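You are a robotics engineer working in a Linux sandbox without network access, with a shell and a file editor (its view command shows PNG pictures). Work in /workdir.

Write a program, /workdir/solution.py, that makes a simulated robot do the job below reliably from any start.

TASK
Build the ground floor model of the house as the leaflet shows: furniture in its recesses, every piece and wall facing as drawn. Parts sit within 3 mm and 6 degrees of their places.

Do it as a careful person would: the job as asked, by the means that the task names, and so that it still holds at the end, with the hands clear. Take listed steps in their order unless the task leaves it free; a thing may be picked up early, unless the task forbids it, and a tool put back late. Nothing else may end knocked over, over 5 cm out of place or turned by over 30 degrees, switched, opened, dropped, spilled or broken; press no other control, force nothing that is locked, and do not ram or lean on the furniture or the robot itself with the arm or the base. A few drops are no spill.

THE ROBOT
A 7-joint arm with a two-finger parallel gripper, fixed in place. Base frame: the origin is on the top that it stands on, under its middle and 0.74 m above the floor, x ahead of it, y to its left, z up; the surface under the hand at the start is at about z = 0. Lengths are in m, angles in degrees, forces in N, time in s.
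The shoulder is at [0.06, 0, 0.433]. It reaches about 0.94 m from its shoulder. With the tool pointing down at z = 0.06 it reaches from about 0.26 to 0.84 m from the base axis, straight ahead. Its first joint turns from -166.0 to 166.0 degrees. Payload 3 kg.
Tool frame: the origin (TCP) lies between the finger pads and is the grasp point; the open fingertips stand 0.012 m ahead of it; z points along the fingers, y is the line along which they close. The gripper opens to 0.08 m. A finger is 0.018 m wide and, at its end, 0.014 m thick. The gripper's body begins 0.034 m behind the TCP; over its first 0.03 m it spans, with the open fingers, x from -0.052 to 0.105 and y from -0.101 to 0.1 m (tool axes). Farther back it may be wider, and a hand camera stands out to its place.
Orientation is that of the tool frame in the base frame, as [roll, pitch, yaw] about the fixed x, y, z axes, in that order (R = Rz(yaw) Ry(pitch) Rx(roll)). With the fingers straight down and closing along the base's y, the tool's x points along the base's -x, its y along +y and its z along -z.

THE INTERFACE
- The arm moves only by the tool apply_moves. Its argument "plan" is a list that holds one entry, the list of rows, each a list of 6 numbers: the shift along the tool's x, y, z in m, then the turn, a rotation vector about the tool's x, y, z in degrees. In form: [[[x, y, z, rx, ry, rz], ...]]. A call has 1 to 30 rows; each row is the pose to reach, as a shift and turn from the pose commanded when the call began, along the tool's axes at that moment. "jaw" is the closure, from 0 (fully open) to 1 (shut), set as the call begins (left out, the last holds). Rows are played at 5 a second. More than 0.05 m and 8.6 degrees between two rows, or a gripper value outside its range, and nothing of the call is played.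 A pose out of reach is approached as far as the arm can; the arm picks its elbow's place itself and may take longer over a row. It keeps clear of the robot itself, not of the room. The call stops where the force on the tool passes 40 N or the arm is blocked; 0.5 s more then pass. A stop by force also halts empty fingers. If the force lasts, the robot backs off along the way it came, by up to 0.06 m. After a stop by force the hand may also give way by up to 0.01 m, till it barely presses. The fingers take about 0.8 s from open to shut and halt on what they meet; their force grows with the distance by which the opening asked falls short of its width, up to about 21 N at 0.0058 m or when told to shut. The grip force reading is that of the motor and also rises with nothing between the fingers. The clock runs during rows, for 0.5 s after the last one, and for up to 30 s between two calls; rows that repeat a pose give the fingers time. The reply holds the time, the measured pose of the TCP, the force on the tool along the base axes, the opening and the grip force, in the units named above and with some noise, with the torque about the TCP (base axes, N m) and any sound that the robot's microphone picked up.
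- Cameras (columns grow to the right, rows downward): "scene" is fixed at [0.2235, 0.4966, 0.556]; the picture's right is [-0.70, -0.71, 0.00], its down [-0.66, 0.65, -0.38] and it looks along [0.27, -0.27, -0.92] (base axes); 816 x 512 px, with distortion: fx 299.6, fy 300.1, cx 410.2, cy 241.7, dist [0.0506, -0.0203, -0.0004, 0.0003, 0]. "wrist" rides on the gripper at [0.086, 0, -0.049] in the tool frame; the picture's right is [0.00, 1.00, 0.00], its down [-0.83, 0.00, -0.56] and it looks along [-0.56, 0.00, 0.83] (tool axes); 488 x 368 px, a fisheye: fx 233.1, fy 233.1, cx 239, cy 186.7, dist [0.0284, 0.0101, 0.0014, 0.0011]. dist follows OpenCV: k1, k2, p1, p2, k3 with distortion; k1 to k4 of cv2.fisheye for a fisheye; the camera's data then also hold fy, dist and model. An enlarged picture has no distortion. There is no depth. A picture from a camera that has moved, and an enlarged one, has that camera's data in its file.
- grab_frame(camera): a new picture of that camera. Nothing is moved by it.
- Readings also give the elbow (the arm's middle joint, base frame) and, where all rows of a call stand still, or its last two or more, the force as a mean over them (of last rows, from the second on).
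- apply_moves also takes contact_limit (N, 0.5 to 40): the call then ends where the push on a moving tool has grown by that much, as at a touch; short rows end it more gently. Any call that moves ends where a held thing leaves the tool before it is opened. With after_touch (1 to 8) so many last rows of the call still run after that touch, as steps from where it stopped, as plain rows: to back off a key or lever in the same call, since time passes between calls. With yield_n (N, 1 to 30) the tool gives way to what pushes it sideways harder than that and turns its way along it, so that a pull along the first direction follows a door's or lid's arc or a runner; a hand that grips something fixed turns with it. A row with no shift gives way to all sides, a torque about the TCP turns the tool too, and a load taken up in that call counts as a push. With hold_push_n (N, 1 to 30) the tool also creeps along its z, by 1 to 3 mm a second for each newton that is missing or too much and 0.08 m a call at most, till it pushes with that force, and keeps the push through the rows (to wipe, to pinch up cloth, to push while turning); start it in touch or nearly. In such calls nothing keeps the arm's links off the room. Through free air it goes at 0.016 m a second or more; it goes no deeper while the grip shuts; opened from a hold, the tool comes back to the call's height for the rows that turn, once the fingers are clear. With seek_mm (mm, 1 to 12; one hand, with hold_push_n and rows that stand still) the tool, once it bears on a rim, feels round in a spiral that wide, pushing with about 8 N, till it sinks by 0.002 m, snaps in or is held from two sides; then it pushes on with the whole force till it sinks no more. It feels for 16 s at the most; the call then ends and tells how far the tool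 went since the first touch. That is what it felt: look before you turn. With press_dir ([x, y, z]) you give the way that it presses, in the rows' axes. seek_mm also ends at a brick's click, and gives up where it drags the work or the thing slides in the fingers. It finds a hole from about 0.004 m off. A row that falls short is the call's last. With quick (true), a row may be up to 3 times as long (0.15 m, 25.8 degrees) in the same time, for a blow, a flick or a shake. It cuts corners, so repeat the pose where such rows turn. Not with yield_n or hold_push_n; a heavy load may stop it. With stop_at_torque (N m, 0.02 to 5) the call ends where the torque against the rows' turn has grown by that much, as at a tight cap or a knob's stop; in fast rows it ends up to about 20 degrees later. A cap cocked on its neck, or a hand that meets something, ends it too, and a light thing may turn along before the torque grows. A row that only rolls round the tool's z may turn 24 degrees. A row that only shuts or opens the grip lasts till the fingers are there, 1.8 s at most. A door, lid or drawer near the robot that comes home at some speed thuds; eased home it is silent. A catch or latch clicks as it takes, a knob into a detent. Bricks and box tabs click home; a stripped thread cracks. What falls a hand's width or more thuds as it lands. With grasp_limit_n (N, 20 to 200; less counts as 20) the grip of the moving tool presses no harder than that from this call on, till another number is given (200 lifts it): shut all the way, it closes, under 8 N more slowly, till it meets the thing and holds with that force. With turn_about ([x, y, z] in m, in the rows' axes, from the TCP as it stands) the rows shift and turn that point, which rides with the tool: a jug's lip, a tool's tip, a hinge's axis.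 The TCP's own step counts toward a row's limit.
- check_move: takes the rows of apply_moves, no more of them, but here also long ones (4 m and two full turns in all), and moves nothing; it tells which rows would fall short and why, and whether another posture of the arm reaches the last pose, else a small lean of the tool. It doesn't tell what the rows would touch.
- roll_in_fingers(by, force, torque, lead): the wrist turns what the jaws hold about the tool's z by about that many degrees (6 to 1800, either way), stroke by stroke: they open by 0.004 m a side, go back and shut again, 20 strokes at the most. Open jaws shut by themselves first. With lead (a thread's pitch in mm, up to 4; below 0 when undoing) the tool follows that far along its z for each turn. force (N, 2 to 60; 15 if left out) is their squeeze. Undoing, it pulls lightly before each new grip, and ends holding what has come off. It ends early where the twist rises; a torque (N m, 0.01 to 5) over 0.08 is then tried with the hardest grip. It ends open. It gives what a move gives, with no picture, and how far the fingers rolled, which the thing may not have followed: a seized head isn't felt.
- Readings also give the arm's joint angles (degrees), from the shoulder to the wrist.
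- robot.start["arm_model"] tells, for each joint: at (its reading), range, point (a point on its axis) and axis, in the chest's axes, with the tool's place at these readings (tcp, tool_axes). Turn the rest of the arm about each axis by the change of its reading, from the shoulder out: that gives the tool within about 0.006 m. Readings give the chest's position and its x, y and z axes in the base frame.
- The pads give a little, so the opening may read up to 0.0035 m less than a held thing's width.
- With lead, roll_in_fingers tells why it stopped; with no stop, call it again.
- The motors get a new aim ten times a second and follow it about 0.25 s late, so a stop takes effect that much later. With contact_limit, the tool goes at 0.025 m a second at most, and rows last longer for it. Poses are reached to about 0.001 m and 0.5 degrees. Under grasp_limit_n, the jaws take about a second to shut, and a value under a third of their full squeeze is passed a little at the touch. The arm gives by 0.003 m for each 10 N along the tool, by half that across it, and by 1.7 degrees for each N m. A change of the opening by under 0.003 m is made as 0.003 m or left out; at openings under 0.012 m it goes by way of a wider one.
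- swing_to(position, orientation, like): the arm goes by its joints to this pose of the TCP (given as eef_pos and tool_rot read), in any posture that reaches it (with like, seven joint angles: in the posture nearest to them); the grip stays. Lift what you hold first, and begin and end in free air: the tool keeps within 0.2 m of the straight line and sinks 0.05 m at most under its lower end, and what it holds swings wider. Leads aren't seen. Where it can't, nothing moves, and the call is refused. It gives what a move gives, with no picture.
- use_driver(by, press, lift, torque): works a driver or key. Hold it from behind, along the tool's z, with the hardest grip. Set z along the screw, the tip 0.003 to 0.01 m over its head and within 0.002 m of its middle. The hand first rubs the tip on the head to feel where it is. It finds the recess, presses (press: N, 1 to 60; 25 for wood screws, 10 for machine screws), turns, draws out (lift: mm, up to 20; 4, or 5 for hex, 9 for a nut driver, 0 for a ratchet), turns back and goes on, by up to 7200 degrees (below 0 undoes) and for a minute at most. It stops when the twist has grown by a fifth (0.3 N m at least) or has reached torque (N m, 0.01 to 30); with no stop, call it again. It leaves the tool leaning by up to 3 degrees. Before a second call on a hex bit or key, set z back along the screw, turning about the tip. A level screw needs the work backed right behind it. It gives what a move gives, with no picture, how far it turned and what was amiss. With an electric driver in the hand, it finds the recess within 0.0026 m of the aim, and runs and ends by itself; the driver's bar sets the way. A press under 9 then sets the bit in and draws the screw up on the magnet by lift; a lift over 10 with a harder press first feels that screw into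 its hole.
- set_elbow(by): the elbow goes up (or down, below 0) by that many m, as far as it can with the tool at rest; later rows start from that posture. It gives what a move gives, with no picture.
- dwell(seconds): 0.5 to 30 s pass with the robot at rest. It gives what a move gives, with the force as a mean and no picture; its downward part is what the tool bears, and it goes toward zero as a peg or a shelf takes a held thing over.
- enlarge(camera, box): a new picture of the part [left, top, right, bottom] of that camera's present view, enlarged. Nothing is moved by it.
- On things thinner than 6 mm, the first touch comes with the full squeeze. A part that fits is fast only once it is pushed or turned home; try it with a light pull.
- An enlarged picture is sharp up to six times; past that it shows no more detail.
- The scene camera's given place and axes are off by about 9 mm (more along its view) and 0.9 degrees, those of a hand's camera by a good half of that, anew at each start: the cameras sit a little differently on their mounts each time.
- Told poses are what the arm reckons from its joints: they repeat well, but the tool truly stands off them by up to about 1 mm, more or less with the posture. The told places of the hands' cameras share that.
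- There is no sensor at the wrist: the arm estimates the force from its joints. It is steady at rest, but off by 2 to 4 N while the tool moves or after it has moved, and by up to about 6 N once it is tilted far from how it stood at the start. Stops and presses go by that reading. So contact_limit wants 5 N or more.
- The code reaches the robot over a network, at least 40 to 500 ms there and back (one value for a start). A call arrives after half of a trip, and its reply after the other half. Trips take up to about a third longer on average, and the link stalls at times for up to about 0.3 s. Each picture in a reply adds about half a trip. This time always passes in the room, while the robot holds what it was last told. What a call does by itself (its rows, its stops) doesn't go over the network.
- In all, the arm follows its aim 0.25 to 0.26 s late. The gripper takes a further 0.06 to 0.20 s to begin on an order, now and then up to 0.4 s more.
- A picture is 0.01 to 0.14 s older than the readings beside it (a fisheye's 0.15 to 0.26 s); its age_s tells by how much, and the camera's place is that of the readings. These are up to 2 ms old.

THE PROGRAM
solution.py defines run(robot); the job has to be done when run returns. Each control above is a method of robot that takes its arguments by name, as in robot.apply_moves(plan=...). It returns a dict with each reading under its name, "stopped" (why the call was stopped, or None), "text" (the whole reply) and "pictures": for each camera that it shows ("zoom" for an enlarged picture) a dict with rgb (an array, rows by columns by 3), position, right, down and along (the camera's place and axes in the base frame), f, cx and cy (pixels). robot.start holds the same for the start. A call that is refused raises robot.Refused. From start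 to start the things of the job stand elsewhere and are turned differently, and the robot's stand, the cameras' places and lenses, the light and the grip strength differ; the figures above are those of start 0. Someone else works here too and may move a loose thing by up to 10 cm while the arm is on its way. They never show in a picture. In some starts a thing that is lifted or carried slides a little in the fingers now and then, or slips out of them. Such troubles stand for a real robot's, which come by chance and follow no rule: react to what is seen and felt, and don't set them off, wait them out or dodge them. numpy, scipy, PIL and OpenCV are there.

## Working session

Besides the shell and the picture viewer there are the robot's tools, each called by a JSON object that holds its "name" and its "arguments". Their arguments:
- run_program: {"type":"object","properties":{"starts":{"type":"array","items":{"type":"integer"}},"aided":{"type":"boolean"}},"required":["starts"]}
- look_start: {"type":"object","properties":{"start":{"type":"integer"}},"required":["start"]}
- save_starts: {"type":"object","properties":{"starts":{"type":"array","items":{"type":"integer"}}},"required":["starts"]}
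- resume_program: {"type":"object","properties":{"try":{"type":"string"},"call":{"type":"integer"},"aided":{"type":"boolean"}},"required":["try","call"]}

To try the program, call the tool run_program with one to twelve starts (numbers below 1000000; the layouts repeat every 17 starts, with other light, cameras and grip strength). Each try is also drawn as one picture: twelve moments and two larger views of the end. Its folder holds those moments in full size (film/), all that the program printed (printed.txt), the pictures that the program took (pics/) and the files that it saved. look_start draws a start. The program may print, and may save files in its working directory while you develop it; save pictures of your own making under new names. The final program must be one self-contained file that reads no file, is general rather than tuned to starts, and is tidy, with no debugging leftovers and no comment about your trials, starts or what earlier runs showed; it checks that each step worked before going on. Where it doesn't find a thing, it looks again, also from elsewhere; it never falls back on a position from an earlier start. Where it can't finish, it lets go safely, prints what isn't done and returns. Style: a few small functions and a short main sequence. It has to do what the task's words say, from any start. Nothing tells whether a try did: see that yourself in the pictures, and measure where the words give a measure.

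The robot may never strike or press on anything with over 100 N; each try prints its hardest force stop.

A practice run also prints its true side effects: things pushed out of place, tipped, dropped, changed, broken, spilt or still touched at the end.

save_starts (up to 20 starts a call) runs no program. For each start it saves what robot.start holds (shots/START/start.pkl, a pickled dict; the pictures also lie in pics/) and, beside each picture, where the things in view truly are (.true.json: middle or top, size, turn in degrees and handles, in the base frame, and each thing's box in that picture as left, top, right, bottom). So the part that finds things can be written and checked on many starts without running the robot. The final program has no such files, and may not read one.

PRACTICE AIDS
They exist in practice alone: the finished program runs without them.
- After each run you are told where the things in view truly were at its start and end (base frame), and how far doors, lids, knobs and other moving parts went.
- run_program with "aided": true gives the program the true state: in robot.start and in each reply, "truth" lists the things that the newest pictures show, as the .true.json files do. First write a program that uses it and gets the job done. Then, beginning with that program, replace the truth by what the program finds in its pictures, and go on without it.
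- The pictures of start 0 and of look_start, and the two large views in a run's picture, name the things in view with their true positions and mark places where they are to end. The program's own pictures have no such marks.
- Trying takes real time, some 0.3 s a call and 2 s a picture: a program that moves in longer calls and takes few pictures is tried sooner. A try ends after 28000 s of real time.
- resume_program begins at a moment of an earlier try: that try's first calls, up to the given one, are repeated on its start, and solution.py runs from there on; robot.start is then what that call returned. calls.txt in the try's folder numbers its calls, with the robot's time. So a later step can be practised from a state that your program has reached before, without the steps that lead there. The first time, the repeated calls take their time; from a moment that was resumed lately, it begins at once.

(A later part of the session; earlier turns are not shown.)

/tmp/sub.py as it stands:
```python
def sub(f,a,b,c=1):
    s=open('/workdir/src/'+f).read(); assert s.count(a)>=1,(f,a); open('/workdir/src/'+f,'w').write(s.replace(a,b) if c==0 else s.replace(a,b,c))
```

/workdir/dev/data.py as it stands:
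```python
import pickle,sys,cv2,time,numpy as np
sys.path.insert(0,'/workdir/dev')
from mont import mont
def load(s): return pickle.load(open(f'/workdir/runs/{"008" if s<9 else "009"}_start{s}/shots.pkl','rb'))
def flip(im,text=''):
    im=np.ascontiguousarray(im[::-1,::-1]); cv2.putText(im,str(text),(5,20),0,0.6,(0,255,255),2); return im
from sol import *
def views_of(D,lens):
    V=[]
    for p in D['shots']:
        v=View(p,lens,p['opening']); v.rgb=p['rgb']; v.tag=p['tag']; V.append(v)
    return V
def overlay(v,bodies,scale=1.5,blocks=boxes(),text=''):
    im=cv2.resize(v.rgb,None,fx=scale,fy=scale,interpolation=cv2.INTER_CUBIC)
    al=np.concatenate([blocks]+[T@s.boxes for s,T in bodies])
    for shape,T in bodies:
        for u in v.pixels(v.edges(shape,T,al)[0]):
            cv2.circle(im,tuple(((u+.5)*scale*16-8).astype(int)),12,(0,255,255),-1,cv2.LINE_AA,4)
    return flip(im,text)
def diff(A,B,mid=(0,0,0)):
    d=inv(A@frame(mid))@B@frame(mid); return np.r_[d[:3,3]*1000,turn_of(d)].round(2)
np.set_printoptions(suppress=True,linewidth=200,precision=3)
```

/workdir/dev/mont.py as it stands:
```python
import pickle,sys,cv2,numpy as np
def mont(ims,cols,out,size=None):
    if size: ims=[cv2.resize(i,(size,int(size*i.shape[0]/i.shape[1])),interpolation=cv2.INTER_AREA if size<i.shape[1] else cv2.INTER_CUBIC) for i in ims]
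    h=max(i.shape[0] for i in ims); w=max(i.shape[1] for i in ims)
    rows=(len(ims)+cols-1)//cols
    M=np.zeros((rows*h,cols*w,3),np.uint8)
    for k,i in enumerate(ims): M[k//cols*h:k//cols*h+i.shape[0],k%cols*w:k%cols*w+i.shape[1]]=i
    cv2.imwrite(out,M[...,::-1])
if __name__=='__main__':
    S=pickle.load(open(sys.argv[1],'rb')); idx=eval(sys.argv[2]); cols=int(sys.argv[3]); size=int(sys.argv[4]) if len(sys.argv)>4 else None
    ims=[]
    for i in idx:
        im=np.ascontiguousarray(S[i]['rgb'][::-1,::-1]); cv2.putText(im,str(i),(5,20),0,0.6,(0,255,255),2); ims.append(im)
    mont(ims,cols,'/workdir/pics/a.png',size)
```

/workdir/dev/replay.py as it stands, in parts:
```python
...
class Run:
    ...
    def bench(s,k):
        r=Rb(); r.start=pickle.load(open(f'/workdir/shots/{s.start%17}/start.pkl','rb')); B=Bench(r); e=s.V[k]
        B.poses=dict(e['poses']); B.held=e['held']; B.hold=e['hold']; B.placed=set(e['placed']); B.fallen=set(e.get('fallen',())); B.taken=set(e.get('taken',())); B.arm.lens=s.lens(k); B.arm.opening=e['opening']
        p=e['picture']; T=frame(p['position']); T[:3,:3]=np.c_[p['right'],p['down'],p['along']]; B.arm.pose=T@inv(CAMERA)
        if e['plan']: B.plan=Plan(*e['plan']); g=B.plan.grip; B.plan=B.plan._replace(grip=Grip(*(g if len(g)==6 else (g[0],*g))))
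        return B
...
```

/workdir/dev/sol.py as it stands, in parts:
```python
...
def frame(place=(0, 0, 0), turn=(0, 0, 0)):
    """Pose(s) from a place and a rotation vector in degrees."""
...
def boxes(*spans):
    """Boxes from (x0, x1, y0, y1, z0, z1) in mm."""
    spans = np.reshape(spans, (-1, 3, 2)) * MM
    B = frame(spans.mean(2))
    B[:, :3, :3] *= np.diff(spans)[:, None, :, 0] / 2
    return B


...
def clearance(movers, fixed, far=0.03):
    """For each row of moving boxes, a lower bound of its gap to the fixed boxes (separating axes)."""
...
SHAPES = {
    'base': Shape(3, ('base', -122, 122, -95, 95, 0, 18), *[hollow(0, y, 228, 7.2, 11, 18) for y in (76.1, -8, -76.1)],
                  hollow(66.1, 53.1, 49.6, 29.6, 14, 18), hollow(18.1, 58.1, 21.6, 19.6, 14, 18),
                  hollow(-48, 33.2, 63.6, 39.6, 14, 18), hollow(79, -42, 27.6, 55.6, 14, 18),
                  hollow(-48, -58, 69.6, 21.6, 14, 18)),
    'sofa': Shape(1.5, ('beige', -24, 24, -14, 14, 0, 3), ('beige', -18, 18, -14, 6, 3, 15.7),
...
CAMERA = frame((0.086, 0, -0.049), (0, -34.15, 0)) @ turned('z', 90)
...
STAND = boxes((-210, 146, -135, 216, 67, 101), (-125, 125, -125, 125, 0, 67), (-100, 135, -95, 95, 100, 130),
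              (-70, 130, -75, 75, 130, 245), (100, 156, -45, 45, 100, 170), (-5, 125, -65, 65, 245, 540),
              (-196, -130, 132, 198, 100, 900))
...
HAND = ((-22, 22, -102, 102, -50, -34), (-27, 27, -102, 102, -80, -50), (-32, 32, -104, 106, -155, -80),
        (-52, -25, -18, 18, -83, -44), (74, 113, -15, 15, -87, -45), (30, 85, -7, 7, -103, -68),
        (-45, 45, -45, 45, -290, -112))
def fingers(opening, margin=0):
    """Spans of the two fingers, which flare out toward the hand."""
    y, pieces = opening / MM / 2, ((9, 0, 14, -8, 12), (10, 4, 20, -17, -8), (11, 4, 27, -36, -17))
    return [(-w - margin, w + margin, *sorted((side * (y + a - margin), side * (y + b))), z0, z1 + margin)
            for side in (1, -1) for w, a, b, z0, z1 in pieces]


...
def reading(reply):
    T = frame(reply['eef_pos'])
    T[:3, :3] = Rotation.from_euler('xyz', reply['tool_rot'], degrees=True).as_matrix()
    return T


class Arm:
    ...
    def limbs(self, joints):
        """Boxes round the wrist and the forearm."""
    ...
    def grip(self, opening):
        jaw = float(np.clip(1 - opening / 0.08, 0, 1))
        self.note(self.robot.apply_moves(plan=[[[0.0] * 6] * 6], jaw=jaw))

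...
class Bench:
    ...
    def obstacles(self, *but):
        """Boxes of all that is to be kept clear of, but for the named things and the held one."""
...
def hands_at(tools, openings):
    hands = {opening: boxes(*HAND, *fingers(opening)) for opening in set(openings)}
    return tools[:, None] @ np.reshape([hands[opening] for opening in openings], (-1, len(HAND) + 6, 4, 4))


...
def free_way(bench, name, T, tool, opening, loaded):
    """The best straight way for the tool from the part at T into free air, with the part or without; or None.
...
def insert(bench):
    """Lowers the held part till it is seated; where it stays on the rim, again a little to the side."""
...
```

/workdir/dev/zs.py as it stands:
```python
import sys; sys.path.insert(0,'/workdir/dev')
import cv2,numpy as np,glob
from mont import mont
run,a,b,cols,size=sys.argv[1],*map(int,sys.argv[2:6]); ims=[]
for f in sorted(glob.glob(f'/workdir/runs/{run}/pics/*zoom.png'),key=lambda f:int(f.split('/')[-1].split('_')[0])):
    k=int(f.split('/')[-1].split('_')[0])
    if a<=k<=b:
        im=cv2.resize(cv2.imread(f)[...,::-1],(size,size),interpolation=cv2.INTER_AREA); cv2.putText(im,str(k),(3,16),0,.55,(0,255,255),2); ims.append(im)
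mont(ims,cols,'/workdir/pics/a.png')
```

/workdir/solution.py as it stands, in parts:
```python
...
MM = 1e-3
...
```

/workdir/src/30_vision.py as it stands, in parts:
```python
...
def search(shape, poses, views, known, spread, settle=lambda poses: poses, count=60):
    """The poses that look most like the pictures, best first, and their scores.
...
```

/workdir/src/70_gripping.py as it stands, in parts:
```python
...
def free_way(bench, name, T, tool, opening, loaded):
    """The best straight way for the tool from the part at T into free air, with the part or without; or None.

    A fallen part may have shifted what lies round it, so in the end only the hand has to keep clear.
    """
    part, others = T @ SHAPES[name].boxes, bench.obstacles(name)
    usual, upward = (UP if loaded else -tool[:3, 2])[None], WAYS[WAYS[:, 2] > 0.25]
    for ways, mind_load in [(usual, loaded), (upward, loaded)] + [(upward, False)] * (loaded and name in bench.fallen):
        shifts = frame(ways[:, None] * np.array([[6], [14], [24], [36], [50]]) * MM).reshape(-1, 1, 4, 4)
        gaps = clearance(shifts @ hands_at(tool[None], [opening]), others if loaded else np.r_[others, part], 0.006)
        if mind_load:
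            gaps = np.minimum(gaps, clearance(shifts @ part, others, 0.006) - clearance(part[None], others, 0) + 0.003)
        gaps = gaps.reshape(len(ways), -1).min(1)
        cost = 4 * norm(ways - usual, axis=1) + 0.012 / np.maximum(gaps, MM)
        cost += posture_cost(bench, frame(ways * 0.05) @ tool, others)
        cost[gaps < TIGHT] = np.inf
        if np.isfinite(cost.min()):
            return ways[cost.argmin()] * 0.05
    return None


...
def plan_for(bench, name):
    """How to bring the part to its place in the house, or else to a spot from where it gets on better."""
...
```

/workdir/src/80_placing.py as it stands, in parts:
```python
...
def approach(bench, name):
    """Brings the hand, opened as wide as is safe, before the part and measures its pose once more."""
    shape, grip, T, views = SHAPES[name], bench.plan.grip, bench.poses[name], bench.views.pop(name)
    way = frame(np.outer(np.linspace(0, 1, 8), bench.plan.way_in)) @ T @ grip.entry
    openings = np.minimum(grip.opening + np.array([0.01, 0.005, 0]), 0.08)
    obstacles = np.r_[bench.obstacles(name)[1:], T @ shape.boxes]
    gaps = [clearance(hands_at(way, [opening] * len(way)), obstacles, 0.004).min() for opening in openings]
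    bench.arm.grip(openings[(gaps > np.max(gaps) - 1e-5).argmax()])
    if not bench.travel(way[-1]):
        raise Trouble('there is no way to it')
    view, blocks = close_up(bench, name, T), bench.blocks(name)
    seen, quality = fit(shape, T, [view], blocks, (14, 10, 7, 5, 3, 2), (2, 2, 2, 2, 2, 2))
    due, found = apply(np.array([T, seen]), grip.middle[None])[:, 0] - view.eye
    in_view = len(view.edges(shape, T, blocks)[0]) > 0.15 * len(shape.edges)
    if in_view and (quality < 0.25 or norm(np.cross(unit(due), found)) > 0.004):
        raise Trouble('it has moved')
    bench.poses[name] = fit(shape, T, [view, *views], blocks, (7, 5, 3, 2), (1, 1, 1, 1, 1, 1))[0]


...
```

View /workdir/pics/a.png

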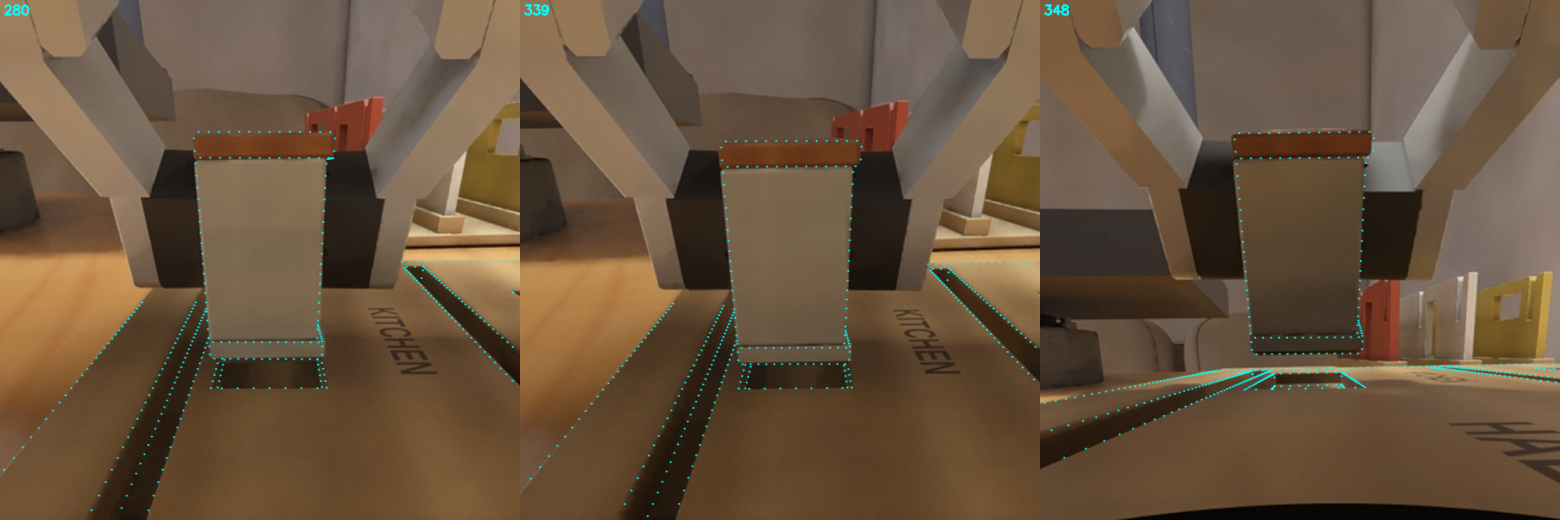

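```bash
cd /workdir && cat > /tmp/eye.py <<'E'
import sys,re,time; sys.path.insert(0,'/workdir/dev')
from replay import *
import collections
rows=[]
for d in sorted(glob.glob('runs/02[0-5]*')):
    try: R=Run(d[5:])
    except Exception: continue
    k=1
    while k<len(R.V)-1:
        e=R.V[k]
        if e['held'] and R.V[k-1]['held']!=e['held'] and e['plan'] and e['plan'][3]:
            j=k
            while j<len(R.V) and R.V[j]['held']==e['held']: j+=1
            eye=(inv(e['hold'])@CAMERA)[:3,3]; sh=SHAPES[e['held']]
            rows.append((e['held'],(eye[2]-sh.size[2])*1000,j-k,d[5:],k)); k=j
        else: k+=1
    del R
for wall in (0,1):
  for lo,hi in ((-99,0),(0,10),(10,20),(20,30),(30,45),(45,200)):
    r=[x for x in rows if lo<=x[1]<hi and ('wall' in x[0])==wall]
    print(wall,lo,hi,len(r),sorted(collections.Counter(x[2] for x in r).items()), collections.Counter(x[0] for x in r).most_common(3))
print([x for x in rows if x[2]>3])
E
python3 /tmp/eye.py
```

```text
0 -99 0 1 [(2, 1)] [('staircase', 1)]
0 0 10 3 [(2, 3)] [('kitchen', 2), ('cabinet', 1)]
0 10 20 14 [(2, 12), (4, 1), (6, 1)] [('staircase', 11), ('sofa', 3)]
0 20 30 8 [(2, 7), (6, 1)] [('staircase', 6), ('kitchen', 2)]
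0 30 45 74 [(2, 57), (3, 5), (4, 9), (5, 1), (6, 1), (10, 1)] [('cabinet', 30), ('kitchen', 17), ('sofa', 15)]
0 45 200 52 [(2, 43), (3, 3), (4, 5), (6, 1)] [('table', 26), ('sofa', 12), ('kitchen', 10)]
1 -99 0 0 [] []
1 0 10 0 [] []
1 10 20 3 [(2, 3)] [('spine wall', 3)]
1 20 30 1 [(2, 1)] [('gable wall', 1)]
1 30 45 143 [(2, 130), (3, 3), (4, 2), (6, 2), (7, 3), (8, 1), (9, 1), (10, 1)] [('lounge wall', 31), ('kitchen wall', 28), ('spine wall', 25)]
1 45 200 26 [(2, 25), (12, 1)] [('gable wall', 11), ('front door wall', 11), ('spine wall', 2)]
[('patio door wall', np.float64(41.26322391177569), 6, '020_start19', 123), ('front door wall', np.float64(44.28589882262918), 7, '020_start21', 64), ('sofa', np.float64(48.677937836609786), 4, '020_start23', 23), ('patio door wall', np.float64(42.25204043215568), 8, '020_start23', 77), ('sofa', np.float64(49.38836897388402), 4, '020_start26', 26), ('cabinet', np.float64(41.05092170539591), 4, '020_start26', 36), ('patio door wall', np.float64(41.27144559750983), 9, '020_start28', 94), ('gable wall', np.float64(63.42714651084416), 12, '020_start28', 107), ('gable wall', np.float64(41.19604741572645), 7, '020_start28', 124), ('cabinet', np.float64(40.47421246730932), 4, '021_start31', 45), ('kitchen', np.float64(41.20812151700079), 5, '021_start34', 40), ('kitchen', np.float64(40.33399854788071), 6, '021_start39', 40), ('staircase', np.float64(18.931934601172934), 6, '021_start39', 53), ('kitchen', np.float64(40.52587519157044), 4, '022_start45', 79), ('kitchen', np.float64(40.63491162039307), 4, '022_start50', 41), ('sofa', np.float64(48.517249518269885), 4, '022_start57', 23), ('cabinet', np.float64(40.32674720822673), 10, '024_start15', 39), ('patio door wall', np.float64(39.901058912470084), 7, '024_start15', 121), ('table',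 np.float64(38.8291831004383), 4, '024_start2', 28), ('cabinet', np.float64(41.010800395540926), 4, '024_start2', 34), ('front door wall', np.float64(41.336291261653614), 4, '024_start2', 84), ('lounge wall', np.float64(37.65247130628976), 10, '024_start2', 125), ('kitchen', np.float64(40.73480108498406), 4, '024_start3', 35), ('kitchen', np.float64(29.02362242676623), 6, '024_start8', 45), ('kitchen', np.float64(48.584319171027786), 6, '025_start12', 40), ('front door wall', np.float64(41.342257840425525), 6, '025_start12', 76), ('sofa', np.float64(38.740646145857426), 4, '025_start14', 30), ('table', np.float64(77.86488145386033), 4, '025_start14', 38), ('spine wall', np.float64(41.15173012926293), 4, '025_start16', 62), ('sofa', np.float64(13.976388496510062), 4, '025_start3', 23), ('kitchen', np.float64(40.79446328321182), 4, '025_start3', 37), ('sofa', np.float64(61.71911180983136), 4, '025_start6', 25)]
```

```bash
cd /workdir && python3 dev/zs.py 028_start86 140 260 8 190; grep -n -i -A14 ">> cabinet" runs/024_start1/log.txt | cut -c1-200 | head -60
```

```text
71:>> cabinet call 141 real 414
72-  plan cabinet final c6.2 tilt 7 8 w12.8 o19.8 a320 [ 0.  0. 31.] in [ 26. -12.  41.] up [25.  3. 43.] 4s
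73-    #142 apply_moves {'jaw': 0.7525} F [-1.4, 0.3, 0.0] w19.8   
74-    fit approach cabinet v [35] q 0.79 [-0.2 -0.2  0.4  0.1  0.1  0.2]
75-    fit approach cabinet v [35, 20, 21] q 0.69 [ 0.  -0.1  0.5  0.2 -0.  -0. ]
76-    #147 apply_moves {'contact_limit': 8} F [-2.0, 1.2, -0.2] w19.8  stopped in row 3: touch 
77-    #148 apply_moves {'jaw': 0.7525} F [-2.0, 0.9, -0.1] w19.8   
78-  !! take it could not be picked up
79-  !! install it could not be picked up
80:>> cabinet call 149 real 433
81-  recognise cabinet [36, 37] 0.37 0.19 [269.3 -90.9  37.8] yaw -29.0 tilt 0.4
82-  plan cabinet final c8.6 tilt 23 23 w12.8 o19.8 a260 [ 2.  0. 53.] in [ 17. -10.  46.] up [ 0.  0. 50.] 2s
83-    #157 apply_moves {'jaw': 0.6275} F [0.8, 0.5, -0.5] w29.7   
84-    fit approach cabinet v [38] q 0.77 [ 0.3 -0.5 -0.3 -0.4 -0.5  0.3]
85-    fit approach cabinet v [38, 36, 37] q 0.65 [-0.  -0.1 -0.  -0.   0.  -0.2]
86-    #163 apply_moves {'contact_limit': 8} F [-1.3, 1.0, -0.4] w29.7   
87-    #164 apply_moves {'jaw': 1.0} F [-1.5, 0.9, -0.2] w12.5   
88-    fit sight cabinet v [39] q 0.79 [-0.3 -0.3  0.2 -0.1 -0.3  0. ]
89-    fit sight base v [39] q 0.80 [ 0.  -0.  -0.  -0.  -0.   0.1]
90-    #169 apply_moves {'contact_limit': 7} F [-0.1, 0.8, 1.3] w12.5 [-0.  -0.1  9.3 -0.1  0.2 -0.2]  
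91-    fit sight cabinet v [40] q 0.78 [ 0.1 -0.  -0.1 -0.1 -0.5  0. ]
92-    fit sight base v [40] q 0.73 [-0.1  0.1 -0.  -0.   0.  -0. ]
93-    #171 apply_moves {'contact_limit': 7} F [0.1, 0.3, 1.6] w12.5 [ 0.  -0.3  8.1 -0.2 -0.3 -0.1]  
94-    steer [-0.1 -0.3 -0.  -0.2 -0.3 -0.1]
```

View /workdir/pics/a.png

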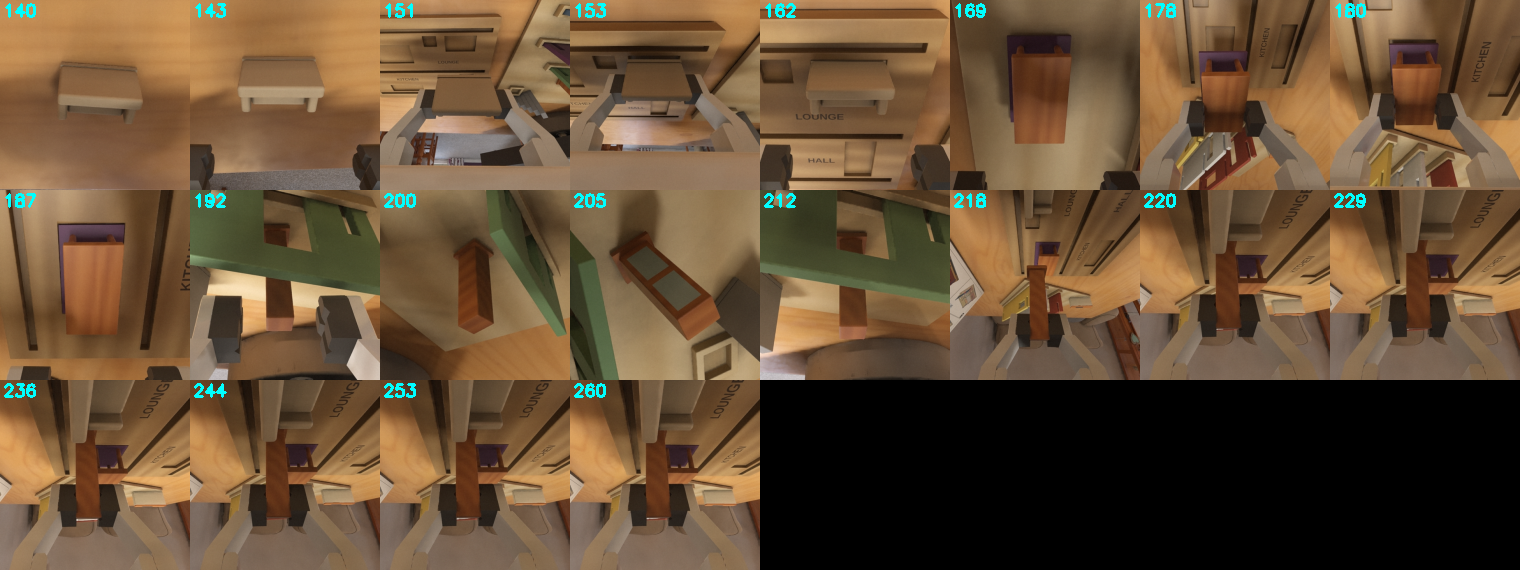

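```bash
cd /workdir && cat > /tmp/t1.py <<'E'
import sys,re; sys.path.insert(0,'/workdir/dev')
from replay import *
R=Run('024_start1')
for n,k,o,t in R.L['events']:
    if n in(147,): print(t)
B=R.bench(35); B.arm.opening=.0198
ev=[e for e in R.L['events'] if e[0]==147][0][3]
g=lambda k:[float(x) for x in re.search(k+r': \[(.*?)\]',ev)[1].split(',')]
T=reading({'eef_pos':g('eef_pos'),'tool_rot':g('tool_rot')}); J=np.array(g('joint angles'))
hand=np.concatenate([T@boxes(*HAND,*fingers(.0198)),B.arm.limbs(J[None])[0]])
obs={f'stand{i}':b[None] for i,b in enumerate(STAND)}; obs.update({n:P@SHAPES[n].boxes for n,P in B.poses.items()})
for n,o in obs.items():
    c=clearance(hand[:,None],o,.05)
    if c.min()<.02: print(n,(c*1000).round(0))
print(T.round(3)); print(B.poses['cabinet'].round(3))
print((R.V[37]['poses']['kitchen wall']-B.poses['kitchen wall']).round(4))
E
python3 /tmp/t1.py; grep -n "^19[0-9] \|^18[0-9] " runs/028_start86/calls.txt | head -30; ls runs/028_start86/film
```

```text
time: 488.3
eef_pos: [0.2923, -0.1012, 0.0773]
tool_rot: [179.9, 7.6, -29.2]
force: [-2.0, 1.2, -0.2]
ft_torque: [-0.15, -0.34, -0.1]
grip_width: 0.0198
finger_force: 0.0
joint angles: [-26.1, 24.5, 4.2, 169.4, 8.5, -6.4, -181.4]
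elbow: [0.2468, -0.0852, 0.687]
joints allow a turn about the tool's z of: [360.0, -90.0]
chest position: [-0.0, 0.0, 0.433]
chest axes: [[1.0, 0.0, 0.0], [0.0, 1.0, 0.0], [0.0, 0.0, 1.0]]
stopped in row 3: the force on the tool changed by as much as was asked; the commanded pose now lies on the row's line, as far along as the tool got
kitchen wall [44. 50. 50. 50. 50. 50. 50.  0. 20. 29.  7. 20. 29. 50. 50.]
cabinet [47. 50. 50. 50. 50. 50. 50.  7. 21. 30.  7. 21. 30. 50. 50.]
[[ 0.865 -0.488 -0.116  0.292]
 [-0.484 -0.873  0.063 -0.101]
 [-0.132  0.002 -0.991  0.077]
 [ 0.     0.     0.     1.   ]]
[[ 0.873  0.488 -0.001  0.269]
 [-0.488  0.873 -0.    -0.091]
 [ 0.001  0.001  1.     0.009]
 [ 0.     0.     0.     1.   ]]
[[0. 0. 0. 0.]
 [0. 0. 0. 0.]
 [0. 0. 0. 0.]
 [0. 0. 0. 0.]]
180:180 540.9 s apply_moves
181:181 541.0 s enlarge
182:182 545.3 s apply_moves
183:183 545.4 s enlarge
184:184 546.9 s apply_moves
185:185 548.5 s apply_moves
186:186 550.1 s apply_moves
187:187 551.7 s apply_moves
188:188 552.9 s apply_moves
189:189 554.7 s apply_moves
190:190 556.1 s apply_moves
191:191 556.2 s enlarge
192:192 557.7 s apply_moves
193:193 559.3 s apply_moves
194:194 560.9 s apply_moves
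195:195 562.3 s apply_moves
196:196 563.9 s apply_moves
197:197 565.3 s apply_moves
198:198 565.4 s enlarge
199:199 566.9 s apply_moves
00_0s.png
01_38s.png
02_89s.png
03_145s.png
04_217s.png
05_313s.png
06_444s.png
07_610s.png
08_841s.png
09_995s.png
10_1169s.png
11_1340s.png
```

```bash
cd /workdir && cat >> /tmp/t1.py <<'E'
T=B.poses['cabinet']; s=np.arange(0,51,2)
way=frame(np.outer(s/50,B.plan.way_in))@T@B.plan.grip.entry
print(np.c_[s,clearance(hands_at(way,[B.plan.grip.opening]*len(way)),B.obstacles('cabinet'),.02)*1000].round(1).T)
import sol,time
t=time.process_time(); print(free_way(B,'cabinet',T,T@B.plan.grip.entry,B.plan.grip.opening,False),time.process_time()-t)
E
python3 /tmp/t1.py | tail -3
```

```text
[[ 0.   2.   4.   6.   8.  10.  12.  14.  16.  18.  20.  22.  24.  26.  28.  30.  32.  34.  36.  38.  40.  42.  44.  46.  48.  50. ]
 [ 6.3  8.   8.8  7.9  7.1  6.3  5.4  4.6  4.1  5.8  5.   4.2  3.4  3.6  4.3  3.5  2.7  1.8  1.   0.2 -0.7 -1.5 -1.3  0.3  2.   3.6]]
[ 0.026 -0.012  0.041] 0.13306116999999995
```

```bash
cd /workdir && cat > /tmp/ed.py <<'E'
import sys; sys.path.insert(0,'/tmp')
from sub import sub
sub('70_gripping.py','np.array([[6], [14], [24], [36], [50]]) * MM','np.arange(6, 51, 4)[:, None] * MM')
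sub('80_placing.py','np.linspace(0, 1, 8), bench.plan.way_in','np.linspace(0, 1, 14), bench.plan.way_in')
E
python3 /tmp/ed.py && ./build && python3 /tmp/t1.py | tail -1; cat > /tmp/pl.py <<'E'
import sys,re,time; sys.path.insert(0,'/workdir/dev')
from replay import *
# re-plan every first plan of the logged runs
for d in sorted(glob.glob('runs/02[4-5]*'))[int(sys.argv[1])::2]:
    R=Run(d[5:]); seen=set(); line=[]
    for k,e in enumerate(R.V[:-1]):
        n=R.V[k+1]['held']
        if n and not e['held'] and n not in seen and 'wall' not in n:
            seen.add(n); B=R.bench(k); old=B.plan; t=time.process_time(); p=plan_for(B,n)
            line.append('%s %s%.1f>%s%.1f %.0fs'%(n[:4],'F' if old.final else 'P',old.cost,'F' if p.final else 'P',p.cost,time.process_time()-t))
    print(d[5:],' | '.join(line),flush=True)
E
export OMP_NUM_THREADS=1 OPENBLAS_NUM_THREADS=1; (timeout 540 python3 /tmp/pl.py 0 & timeout 540 python3 /tmp/pl.py 1; wait); awk 'length>120' solution.py
```

```text
None 0.26853078899999994
024_start15 sofa F11.6>F11.6 12s | tabl F6.1>F6.1 5s | cabi P12.0>P12.0 8s | kitc F2.4>F2.4 5s | stai P11.6>P11.6 11s
024_start1 sofa P46.0>P48.5 18s | tabl F10.4>F10.4 7s | cabi F8.6>F6.5 8s | kitc F2.4>F2.4 5s | stai F12.1>F12.1 12s
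024_start3 sofa F12.7>F12.6 12s | tabl F7.2>F7.2 5s | cabi F5.0>F5.0 4s | kitc F2.1>F2.1 5s | stai F8.2>F8.2 7s
024_start2 sofa F4.2>F4.2 4s | tabl F9.6>F9.6 5s | cabi F1.9>F1.9 4s | kitc F11.4>F11.4 15s | stai F2.9>F2.9 5s
024_start8 sofa F3.4>F3.4 5s | tabl P39.8>P39.2 15s | cabi F2.5>F2.5 4s | kitc F8.0>F8.0 7s | stai F3.6>F3.6 5s
024_start5 sofa P16.0>P16.0 15s | tabl F6.8>F6.8 5s | cabi F4.2>F4.2 4s | kitc F2.1>F2.1 5s | stai P19.2>P19.3 18s
025_start14 sofa F3.1>F3.0 5s | tabl F11.4>F11.4 8s | cabi F1.8>F1.8 3s | kitc F9.9>F9.9 7s | stai F11.8>F11.6 11s
025_start12 sofa F3.0>F3.0 5s | tabl F7.8>F7.8 5s | cabi P14.5>P14.5 12s | kitc F5.5>F5.5 6s | stai F5.9>F5.9 5s
025_start3 sofa F12.7>F12.7 11s | tabl F7.4>F7.4 5s | cabi F4.9>F4.9 4s | kitc F2.1>F2.1 5s | stai F8.3>F8.3 6s
025_start16 sofa F5.3>F5.3 5s | tabl F10.6>F10.5 7s | cabi P15.5>P15.5 7s | kitc F3.0>F3.0 5s | stai F2.7>F2.7 5s
025_start9 sofa F4.5>F4.5 4s | tabl F8.7>F8.7 5s | cabi F1.9>F1.9 3s | kitc F8.2>F8.2 6s | stai F5.4>F5.4 5s
025_start6 sofa F7.3>F7.3 5s | tabl F6.4>F6.4 5s | cabi F1.9>F1.9 3s | kitc F4.4>F4.4 5s | stai F9.1>F9.1 6s
```

{"name": "run_program", "arguments": {"starts": [106,120,90,91,92,93]}}

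```text
start 106: the program ran to its end; ended at 1441 s after 479 calls; force stops 0; side effects: none; picture: runs/032_start106/film.png
truly, at the start (base frame, m): model base middle [0.478, 0.248, 0.009], turned -75.0 degrees; front door wall middle [0.157, 0.309, 0.04], turned -7.0 degrees; spine wall middle [0.163, 0.358, 0.04], turned -7.0 degrees; lounge wall middle [0.17, 0.408, 0.04], turned -7.0 degrees; kitchen wall middle [0.742, 0.305, 0.036], turned -1.0 degrees; patio door wall middle [0.744, 0.355, 0.036], turned -1.0 degrees; gable wall middle [0.745, 0.405, 0.036], turned -1.0 degrees; model table middle [0.087, 0.237, 0.023], turned -7.0 degrees; model kitchen middle [0.237, 0.193, 0.025], turned 44.0 degrees; model cabinet middle [0.657, 0.141, 0.029], turned -128.0 degrees; model sofa middle [0.771, 0.258, 0.025], turned 122.0 degrees; model staircase middle [0.852, 0.211, 0.034], turned -88.0 degrees; leaflet middle [0.463, 0.569, 0.133], turned -3.0 degrees; parts board middle [0.156, 0.304, 0.009], turned -7.0 degrees
truly, at the end (base frame, m): model base middle [0.478, 0.248, 0.009], turned -75.0 degrees; front door wall middle [0.404, 0.228, 0.043], turned -75.0 degrees; spine wall middle [0.47, 0.246, 0.043], turned -75.0 degrees; lounge wall middle [0.551, 0.267, 0.043], turned -75.0 degrees; kitchen wall middle [0.442, 0.217, 0.046], turned 15.0 degrees; patio door wall middle [0.451, 0.344, 0.046], turned 15.0 degrees; gable wall middle [0.503, 0.151, 0.046], turned 15.0 degrees; model table middle [0.497, 0.304, 0.029], turned -75.0 degrees; model kitchen middle [0.409, 0.279, 0.031], turned 105.0 degrees; model cabinet middle [0.538, 0.246, 0.043], turned -75.0 degrees; model sofa middle [0.546, 0.199, 0.031],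 turned -75.0 degrees; model staircase middle [0.457, 0.161, 0.04], turned -75.0 degrees; parts board middle [0.156, 0.304, 0.009], turned -7.0 degrees; parts board middle [0.742, 0.3, 0.009], turned -1.0 degrees; leaflet middle [0.463, 0.569, 0.133], turned -3.0 degrees
The ground floor is built.

start 120: the program ran to its end; ended at 1427 s after 478 calls; force stops 0; side effects: none; picture: runs/032_start120/film.png
truly, at the start (base frame, m): model base middle [0.491, 0.097, 0.009], turned -131.0 degrees; front door wall middle [0.718, 0.326, 0.04], turned -158.0 degrees; spine wall middle [0.736, 0.279, 0.04], turned -158.0 degrees; lounge wall middle [0.754, 0.233, 0.04], turned -158.0 degrees; kitchen wall middle [0.302, -0.112, 0.036], turned -136.0 degrees; patio door wall middle [0.337, -0.148, 0.036], turned -136.0 degrees; gable wall middle [0.372, -0.184, 0.036], turned -136.0 degrees; model table middle [0.744, 0.422, 0.023], turned -158.0 degrees; model kitchen middle [0.593, 0.389, 0.025], turned 143.0 degrees; model cabinet middle [0.27, -0.091, 0.037], turned -29.0 degrees; model sofa middle [0.186, -0.046, 0.025], turned 136.0 degrees; model staircase middle [0.269, 0.001, 0.034], turned 176.0 degrees; leaflet middle [0.737, -0.067, 0.133], turned -134.0 degrees; parts board middle [0.298, -0.109, 0.009], turned -136.0 degrees
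truly, at the end (base frame, m): model base middle [0.491, 0.097, 0.009], turned -131.0 degrees; front door wall middle [0.433, 0.146, 0.043], turned -131.0 degrees; spine wall middle [0.485, 0.102, 0.043], turned -131.0 degrees; lounge wall middle [0.549, 0.047, 0.043], turned -131.0 degrees; kitchen wall middle [0.446, 0.108, 0.046], turned -41.0 degrees; patio door wall middle [0.556, 0.172, 0.046], turned -41.0 degrees; gable wall middle [0.427, 0.021, 0.046], turned -40.0 degrees; model table middle [0.548, 0.112, 0.029], turned 49.0 degrees; model kitchen middle [0.479, 0.171, 0.031], turned 49.0 degrees; model cabinet middle [0.524, 0.045, 0.043], turned -131.0 degrees; model sofa middle [0.489, 0.013, 0.031], turned -131.0 degrees; model staircase middle [0.408, 0.064, 0.04], turned -130.0 degrees; leaflet middle [0.737, -0.067, 0.133], turned -134.0 degrees; parts board middle [0.716, 0.33, 0.009], turned -158.0 degrees; parts board middle [0.298, -0.109, 0.009], turned -136.0 degrees
The ground floor is built.

start 90: the program ran to its end; ended at 2048 s after 672 calls; force stops 0; side effects: none; picture: runs/032_start90/film.png
truly, at the start (base frame, m): model base middle [0.265, 0.413, 0.009], turned -86.0 degrees; front door wall middle [0.299, 0.715, 0.04], turned -81.0 degrees; spine wall middle [0.348, 0.722, 0.04], turned -81.0 degrees; lounge wall middle [0.398, 0.73, 0.04], turned -81.0 degrees; kitchen wall middle [0.306, 0.141, 0.036], turned -91.0 degrees; patio door wall middle [0.356, 0.14, 0.036], turned -91.0 degrees; gable wall middle [0.406, 0.138, 0.036], turned -91.0 degrees; model table middle [0.211, 0.762, 0.023], turned -81.0 degrees; model kitchen middle [0.232, 0.606, 0.025], turned -92.0 degrees; model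 cabinet middle [0.258, 0.192, 0.037], turned 179.0 degrees; model sofa middle [0.163, 0.169, 0.022], turned 179.0 degrees; model staircase middle [0.194, 0.05, 0.034], turned -35.0 degrees; parts board middle [0.301, 0.141, 0.009], turned -91.0 degrees; leaflet middle [0.568, 0.407, 0.133], turned -90.0 degrees
truly, at the end (base frame, m): model base middle [0.265, 0.413, 0.009], turned -86.0 degrees; front door wall middle [0.19, 0.407, 0.043], turned -86.0 degrees; spine wall middle [0.257, 0.412, 0.043], turned -86.0 degrees; lounge wall middle [0.341, 0.418, 0.043], turned -86.0 degrees; kitchen wall middle [0.225, 0.389, 0.046], turned 4.0 degrees; patio door wall middle [0.258, 0.512, 0.046], turned 4.0 degrees; gable wall middle [0.272, 0.313, 0.046], turned 4.0 degrees; model table middle [0.294, 0.464, 0.029], turned 94.0 degrees; model kitchen middle [0.203, 0.456, 0.031], turned 94.0 degrees; model cabinet middle [0.324, 0.399, 0.043], turned -86.0 degrees; model sofa middle [0.322, 0.351, 0.031], turned -86.0 degrees; model staircase middle [0.229, 0.331, 0.04], turned -86.0 degrees; leaflet middle [0.568, 0.407, 0.133], turned -90.0 degrees; parts board middle [0.294, 0.714, 0.009], turned -81.0 degrees; parts board middle [0.301, 0.141, 0.009], turned -91.0 degrees
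sofa: the arm was stopped on its way
sofa: it has slipped out of the fingers
kitchen: it met something on the way down
kitchen: it has slipped out of the fingers
gable wall: the arm was stopped on its way
gable wall: it has slipped out of the fingers
gable wall: it could not be picked up
gable wall: it could not be picked up
gable wall: the hand is empty
gable wall: it has slipped out of the fingers
gable wall: the hand is empty
gable wall: it has slipped out of the fingers
The ground floor is built.

start 91: the program ran to its end; ended at 1439 s after 488 calls; force stops 0; side effects: none; picture: runs/032_start91/film.png
truly, at the start (base frame, m): model base middle [0.497, 0.292, 0.009], turned 78.0 degrees; front door wall middle [0.12, 0.305, 0.04], turned 1.0 degrees; spine wall middle [0.119, 0.355, 0.04], turned 1.0 degrees; lounge wall middle [0.119, 0.405, 0.04], turned 1.0 degrees; kitchen wall middle [0.767, 0.297, 0.036], turned 1.0 degrees; patio door wall middle [0.766, 0.347, 0.036], turned 1.0 degrees; gable wall middle [0.766, 0.397, 0.036], turned 1.0 degrees; model table middle [0.278, 0.259, 0.015], turned 91.0 degrees; model kitchen middle [0.302, 0.08, 0.017], turned -33.0 degrees; model cabinet middle [0.722, 0.094, 0.029], turned -39.0 degrees; model sofa middle [0.767, 0.252, 0.025], turned -93.0 degrees; model staircase middle [0.884, 0.197, 0.034], turned 104.0 degrees; leaflet middle [0.462, 0.576, 0.133], turned 2.0 degrees; parts board middle [0.12, 0.3, 0.009], turned 1.0 degrees
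truly, at the end (base frame, m): model base middle [0.497, 0.292, 0.009], turned 78.0 degrees; front door wall middle [0.571, 0.276, 0.043], turned 78.0 degrees; spine wall middle [0.505, 0.29, 0.043], turned 78.0 degrees; lounge wall middle [0.423, 0.307, 0.043], turned 78.0 degrees; kitchen wall middle [0.542, 0.303, 0.046], turned 168.0 degrees; patio door wall middle [0.477, 0.194, 0.046], turned 168.0 degrees; gable wall middle [0.517, 0.389, 0.046], turned 168.0 degrees; model table middle [0.455, 0.252, 0.029], turned 78.0 degrees; model kitchen middle [0.544, 0.233, 0.031], turned -102.0 degrees; model cabinet middle [0.445, 0.322, 0.043], turned 78.0 degrees; model sofa middle [0.46, 0.368, 0.031], turned 78.0 degrees; model staircase middle [0.555, 0.361, 0.04], turned 78.0 degrees; parts board middle [0.767, 0.292, 0.009], turned 1.0 degrees; leaflet middle [0.462, 0.576, 0.133], turned 2.0 degrees
spine wall: the hand is empty
spine wall: it has slipped out of the fingers
front door wall: the hand is empty
front door wall: it has slipped out of the fingers
The ground floor is built.

start 92: the program ran to its end; ended at 1663 s after 534 calls; force stops 0; side effects: none; picture: runs/032_start92/film.png
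truly, at the start (base frame, m): model base middle [0.37, 0.288, 0.009], turned -89.0 degrees; front door wall middle [0.037, 0.311, 0.04], turned 0.0 degrees; spine wall middle [0.037, 0.361, 0.04], turned 0.0 degrees; lounge wall middle [0.037, 0.411, 0.04], turned 0.0 degrees; kitchen wall middle [0.662, 0.314, 0.036], turned -2.0 degrees; patio door wall middle [0.663, 0.364, 0.036], turned -2.0 degrees; gable wall middle [0.665, 0.414, 0.036], turned -2.0 degrees; model table middle [0.189, 0.089, 0.015], turned 85.0 degrees; model kitchen middle [0.098, 0.231, 0.025], turned 0.0 degrees; model cabinet middle [0.591, 0.105, 0.029], turned 7.0 degrees; model sofa middle [0.663, 0.155, 0.02], turned -139.0 degrees; model staircase middle [0.782, 0.148, 0.013], turned -131.0 degrees; leaflet middle [0.398, 0.561, 0.133], turned -2.0 degrees; parts board middle [0.037, 0.306, 0.009], turned 0.0 degrees
truly, at the end (base frame, m): model base middle [0.37, 0.288, 0.009], turned -89.0 degrees; front door wall middle [0.295, 0.286, 0.043], turned -89.0 degrees; spine wall middle [0.363, 0.287, 0.043], turned -89.0 degrees; lounge wall middle [0.447, 0.289, 0.043], turned -89.0 degrees; kitchen wall middle [0.329, 0.267, 0.046], turned 1.0 degrees; patio door wall middle [0.369, 0.387, 0.046], turned 1.0 degrees; gable wall middle [0.373, 0.187, 0.046], turned 1.0 degrees; model table middle [0.403, 0.336, 0.029], turned -89.0 degrees; model kitchen middle [0.312, 0.335, 0.031], turned 91.0 degrees; model cabinet middle [0.429, 0.27, 0.043], turned -89.0 degrees; model sofa middle [0.425, 0.223, 0.031], turned -89.0 degrees; model staircase middle [0.33, 0.208, 0.04], turned -89.0 degrees; leaflet middle [0.398, 0.561, 0.133], turned -2.0 degrees; parts board middle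 [0.662, 0.309, 0.009], turned -2.0 degrees
The ground floor is built.

start 93: the program ran to its end; ended at 2152 s after 705 calls; force stops 0; side effects: none; picture: runs/032_start93/film.png
truly, at the start (base frame, m): model base middle [0.352, 0.224, 0.009], turned -83.0 degrees; front door wall middle [0.079, 0.257, 0.04], turned -1.0 degrees; spine wall middle [0.08, 0.307, 0.04], turned -1.0 degrees; lounge wall middle [0.081, 0.357, 0.04], turned -1.0 degrees; kitchen wall middle [0.654, 0.268, 0.036], turned -1.0 degrees; patio door wall middle [0.655, 0.318, 0.036], turned -1.0 degrees; gable wall middle [0.655, 0.368, 0.036], turned -1.0 degrees; model table middle [0.174, 0.086, 0.015], turned -57.0 degrees; model kitchen middle [0.198, 0.2, 0.025], turned 77.0 degrees; model cabinet middle [0.66, 0.2, 0.037], turned 84.0 degrees; model sofa middle [0.765, 0.156, 0.025], turned 54.0 degrees; model staircase middle [0.65, 0.094, 0.026], turned -96.0 degrees; leaflet middle [0.411, 0.513, 0.133], turned 1.0 degrees; parts board middle [0.079, 0.252, 0.009], turned -1.0 degrees
truly, at the end (base frame, m): model base middle [0.352, 0.224, 0.009], turned -83.0 degrees; front door wall middle [0.277, 0.215, 0.043], turned -83.0 degrees; spine wall middle [0.345, 0.224, 0.043], turned -83.0 degrees; lounge wall middle [0.428, 0.234, 0.043], turned -83.0 degrees; kitchen wall middle [0.313, 0.199, 0.046], turned 7.0 degrees; patio door wall middle [0.34, 0.324, 0.046], turned 7.0 degrees; gable wall middle [0.366, 0.125, 0.046], turned 7.0 degrees; model table middle [0.379, 0.276, 0.029], turned -82.0 degrees; model kitchen middle [0.289, 0.264, 0.031], turned 97.0 degrees; model cabinet middle [0.413, 0.214, 0.043], turned -83.0 degrees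; model sofa middle [0.413, 0.166, 0.031], turned -83.0 degrees; model staircase middle [0.32, 0.14, 0.04], turned -83.0 degrees; leaflet middle [0.411, 0.513, 0.133], turned 1.0 degrees; parts board middle [0.654, 0.263, 0.009], turned -1.0 degrees; parts board middle [0.079, 0.252, 0.009], turned -1.0 degrees
sofa: it met something on the way down
sofa: the hand is empty
sofa: it has slipped out of the fingers
front door wall: the arm was stopped on its way
front door wall: it has slipped out of the fingers
front door wall: the hand is empty
front door wall: it has slipped out of the fingers
The ground floor is built.
```

```bash
cd /workdir && cp solution.py dev/final_v3.py && python3 dev/chk.py <<'E'
106:478 248 9 -75;404 228 43 -75;470 246 43 -75;551 267 43 -75;442 217 46 15;451 344 46 15;503 151 46 15;497 304 29 -75;409 279 31 105;538 246 43 -75;546 199 31 -75;457 161 40 -75
120:491 97 9 -131;433 146 43 -131;485 102 43 -131;549 47 43 -131;446 108 46 -41;556 172 46 -41;427 21 46 -40;548 112 29 49;479 171 31 49;524 45 43 -131;489 13 31 -131;408 64 40 -130
90:265 413 9 -86;190 407 43 -86;257 412 43 -86;341 418 43 -86;225 389 46 4;258 512 46 4;272 313 46 4;294 464 29 94;203 456 31 94;324 399 43 -86;322 351 31 -86;229 331 40 -86
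91:497 292 9 78;571 276 43 78;505 290 43 78;423 307 43 78;542 303 46 168;477 194 46 168;517 389 46 168;455 252 29 78;544 233 31 -102;445 322 43 78;460 368 31 78;555 361 40 78
92:370 288 9 -89;295 286 43 -89;363 287 43 -89;447 289 43 -89;329 267 46 1;369 387 46 1;373 187 46 1;403 336 29 -89;312 335 31 91;429 270 43 -89;425 223 31 -89;330 208 40 -89
93:352 224 9 -83;277 215 43 -83;345 224 43 -83;428 234 43 -83;313 199 46 7;340 324 46 7;366 125 46 7;379 276 29 -82;289 264 31 97;413 214 43 -83;413 166 31 -83;320 140 40 -83
E
cat dev/chk.py
```

```text
106 worst 1.4 mm (table), 0 deg
120 worst 1.7 mm (gable wall), 1 deg
90 worst 1.3 mm (front door wall), 0 deg
91 worst 1.7 mm (sofa), 0 deg
92 worst 1.6 mm (gable wall), 0 deg
93 worst 1.8 mm (gable wall), 1 deg
import sys; sys.path.insert(0,'/workdir/dev')
from sol import *
N=['front door wall','spine wall','lounge wall','kitchen wall','patio door wall','gable wall','table','kitchen','cabinet','sofa','staircase']
for line in sys.stdin:
    s,rest=line.split(':'); v=np.array([[float(x) for x in p.split()] for p in rest.split(';')])
    B=frame((*v[0,:2]*MM,0),(0,0,v[0,3])); out=[]
    for n,r in zip(N,v[1:]):
        P=B@PLACES[n]; m=apply(P,SHAPES[n].middle)*1000; k=180 if n in SYMMETRIC else 360
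        out.append((norm(m-r[:3]),abs((heading_of(P)+180*(n=='kitchen')-r[3]+k/2)%k-k/2),n))
    print(s,'worst %.1f mm (%s), %.0f deg'%(max(out)[0],max(out)[2],max(o[1] for o in out)))
```

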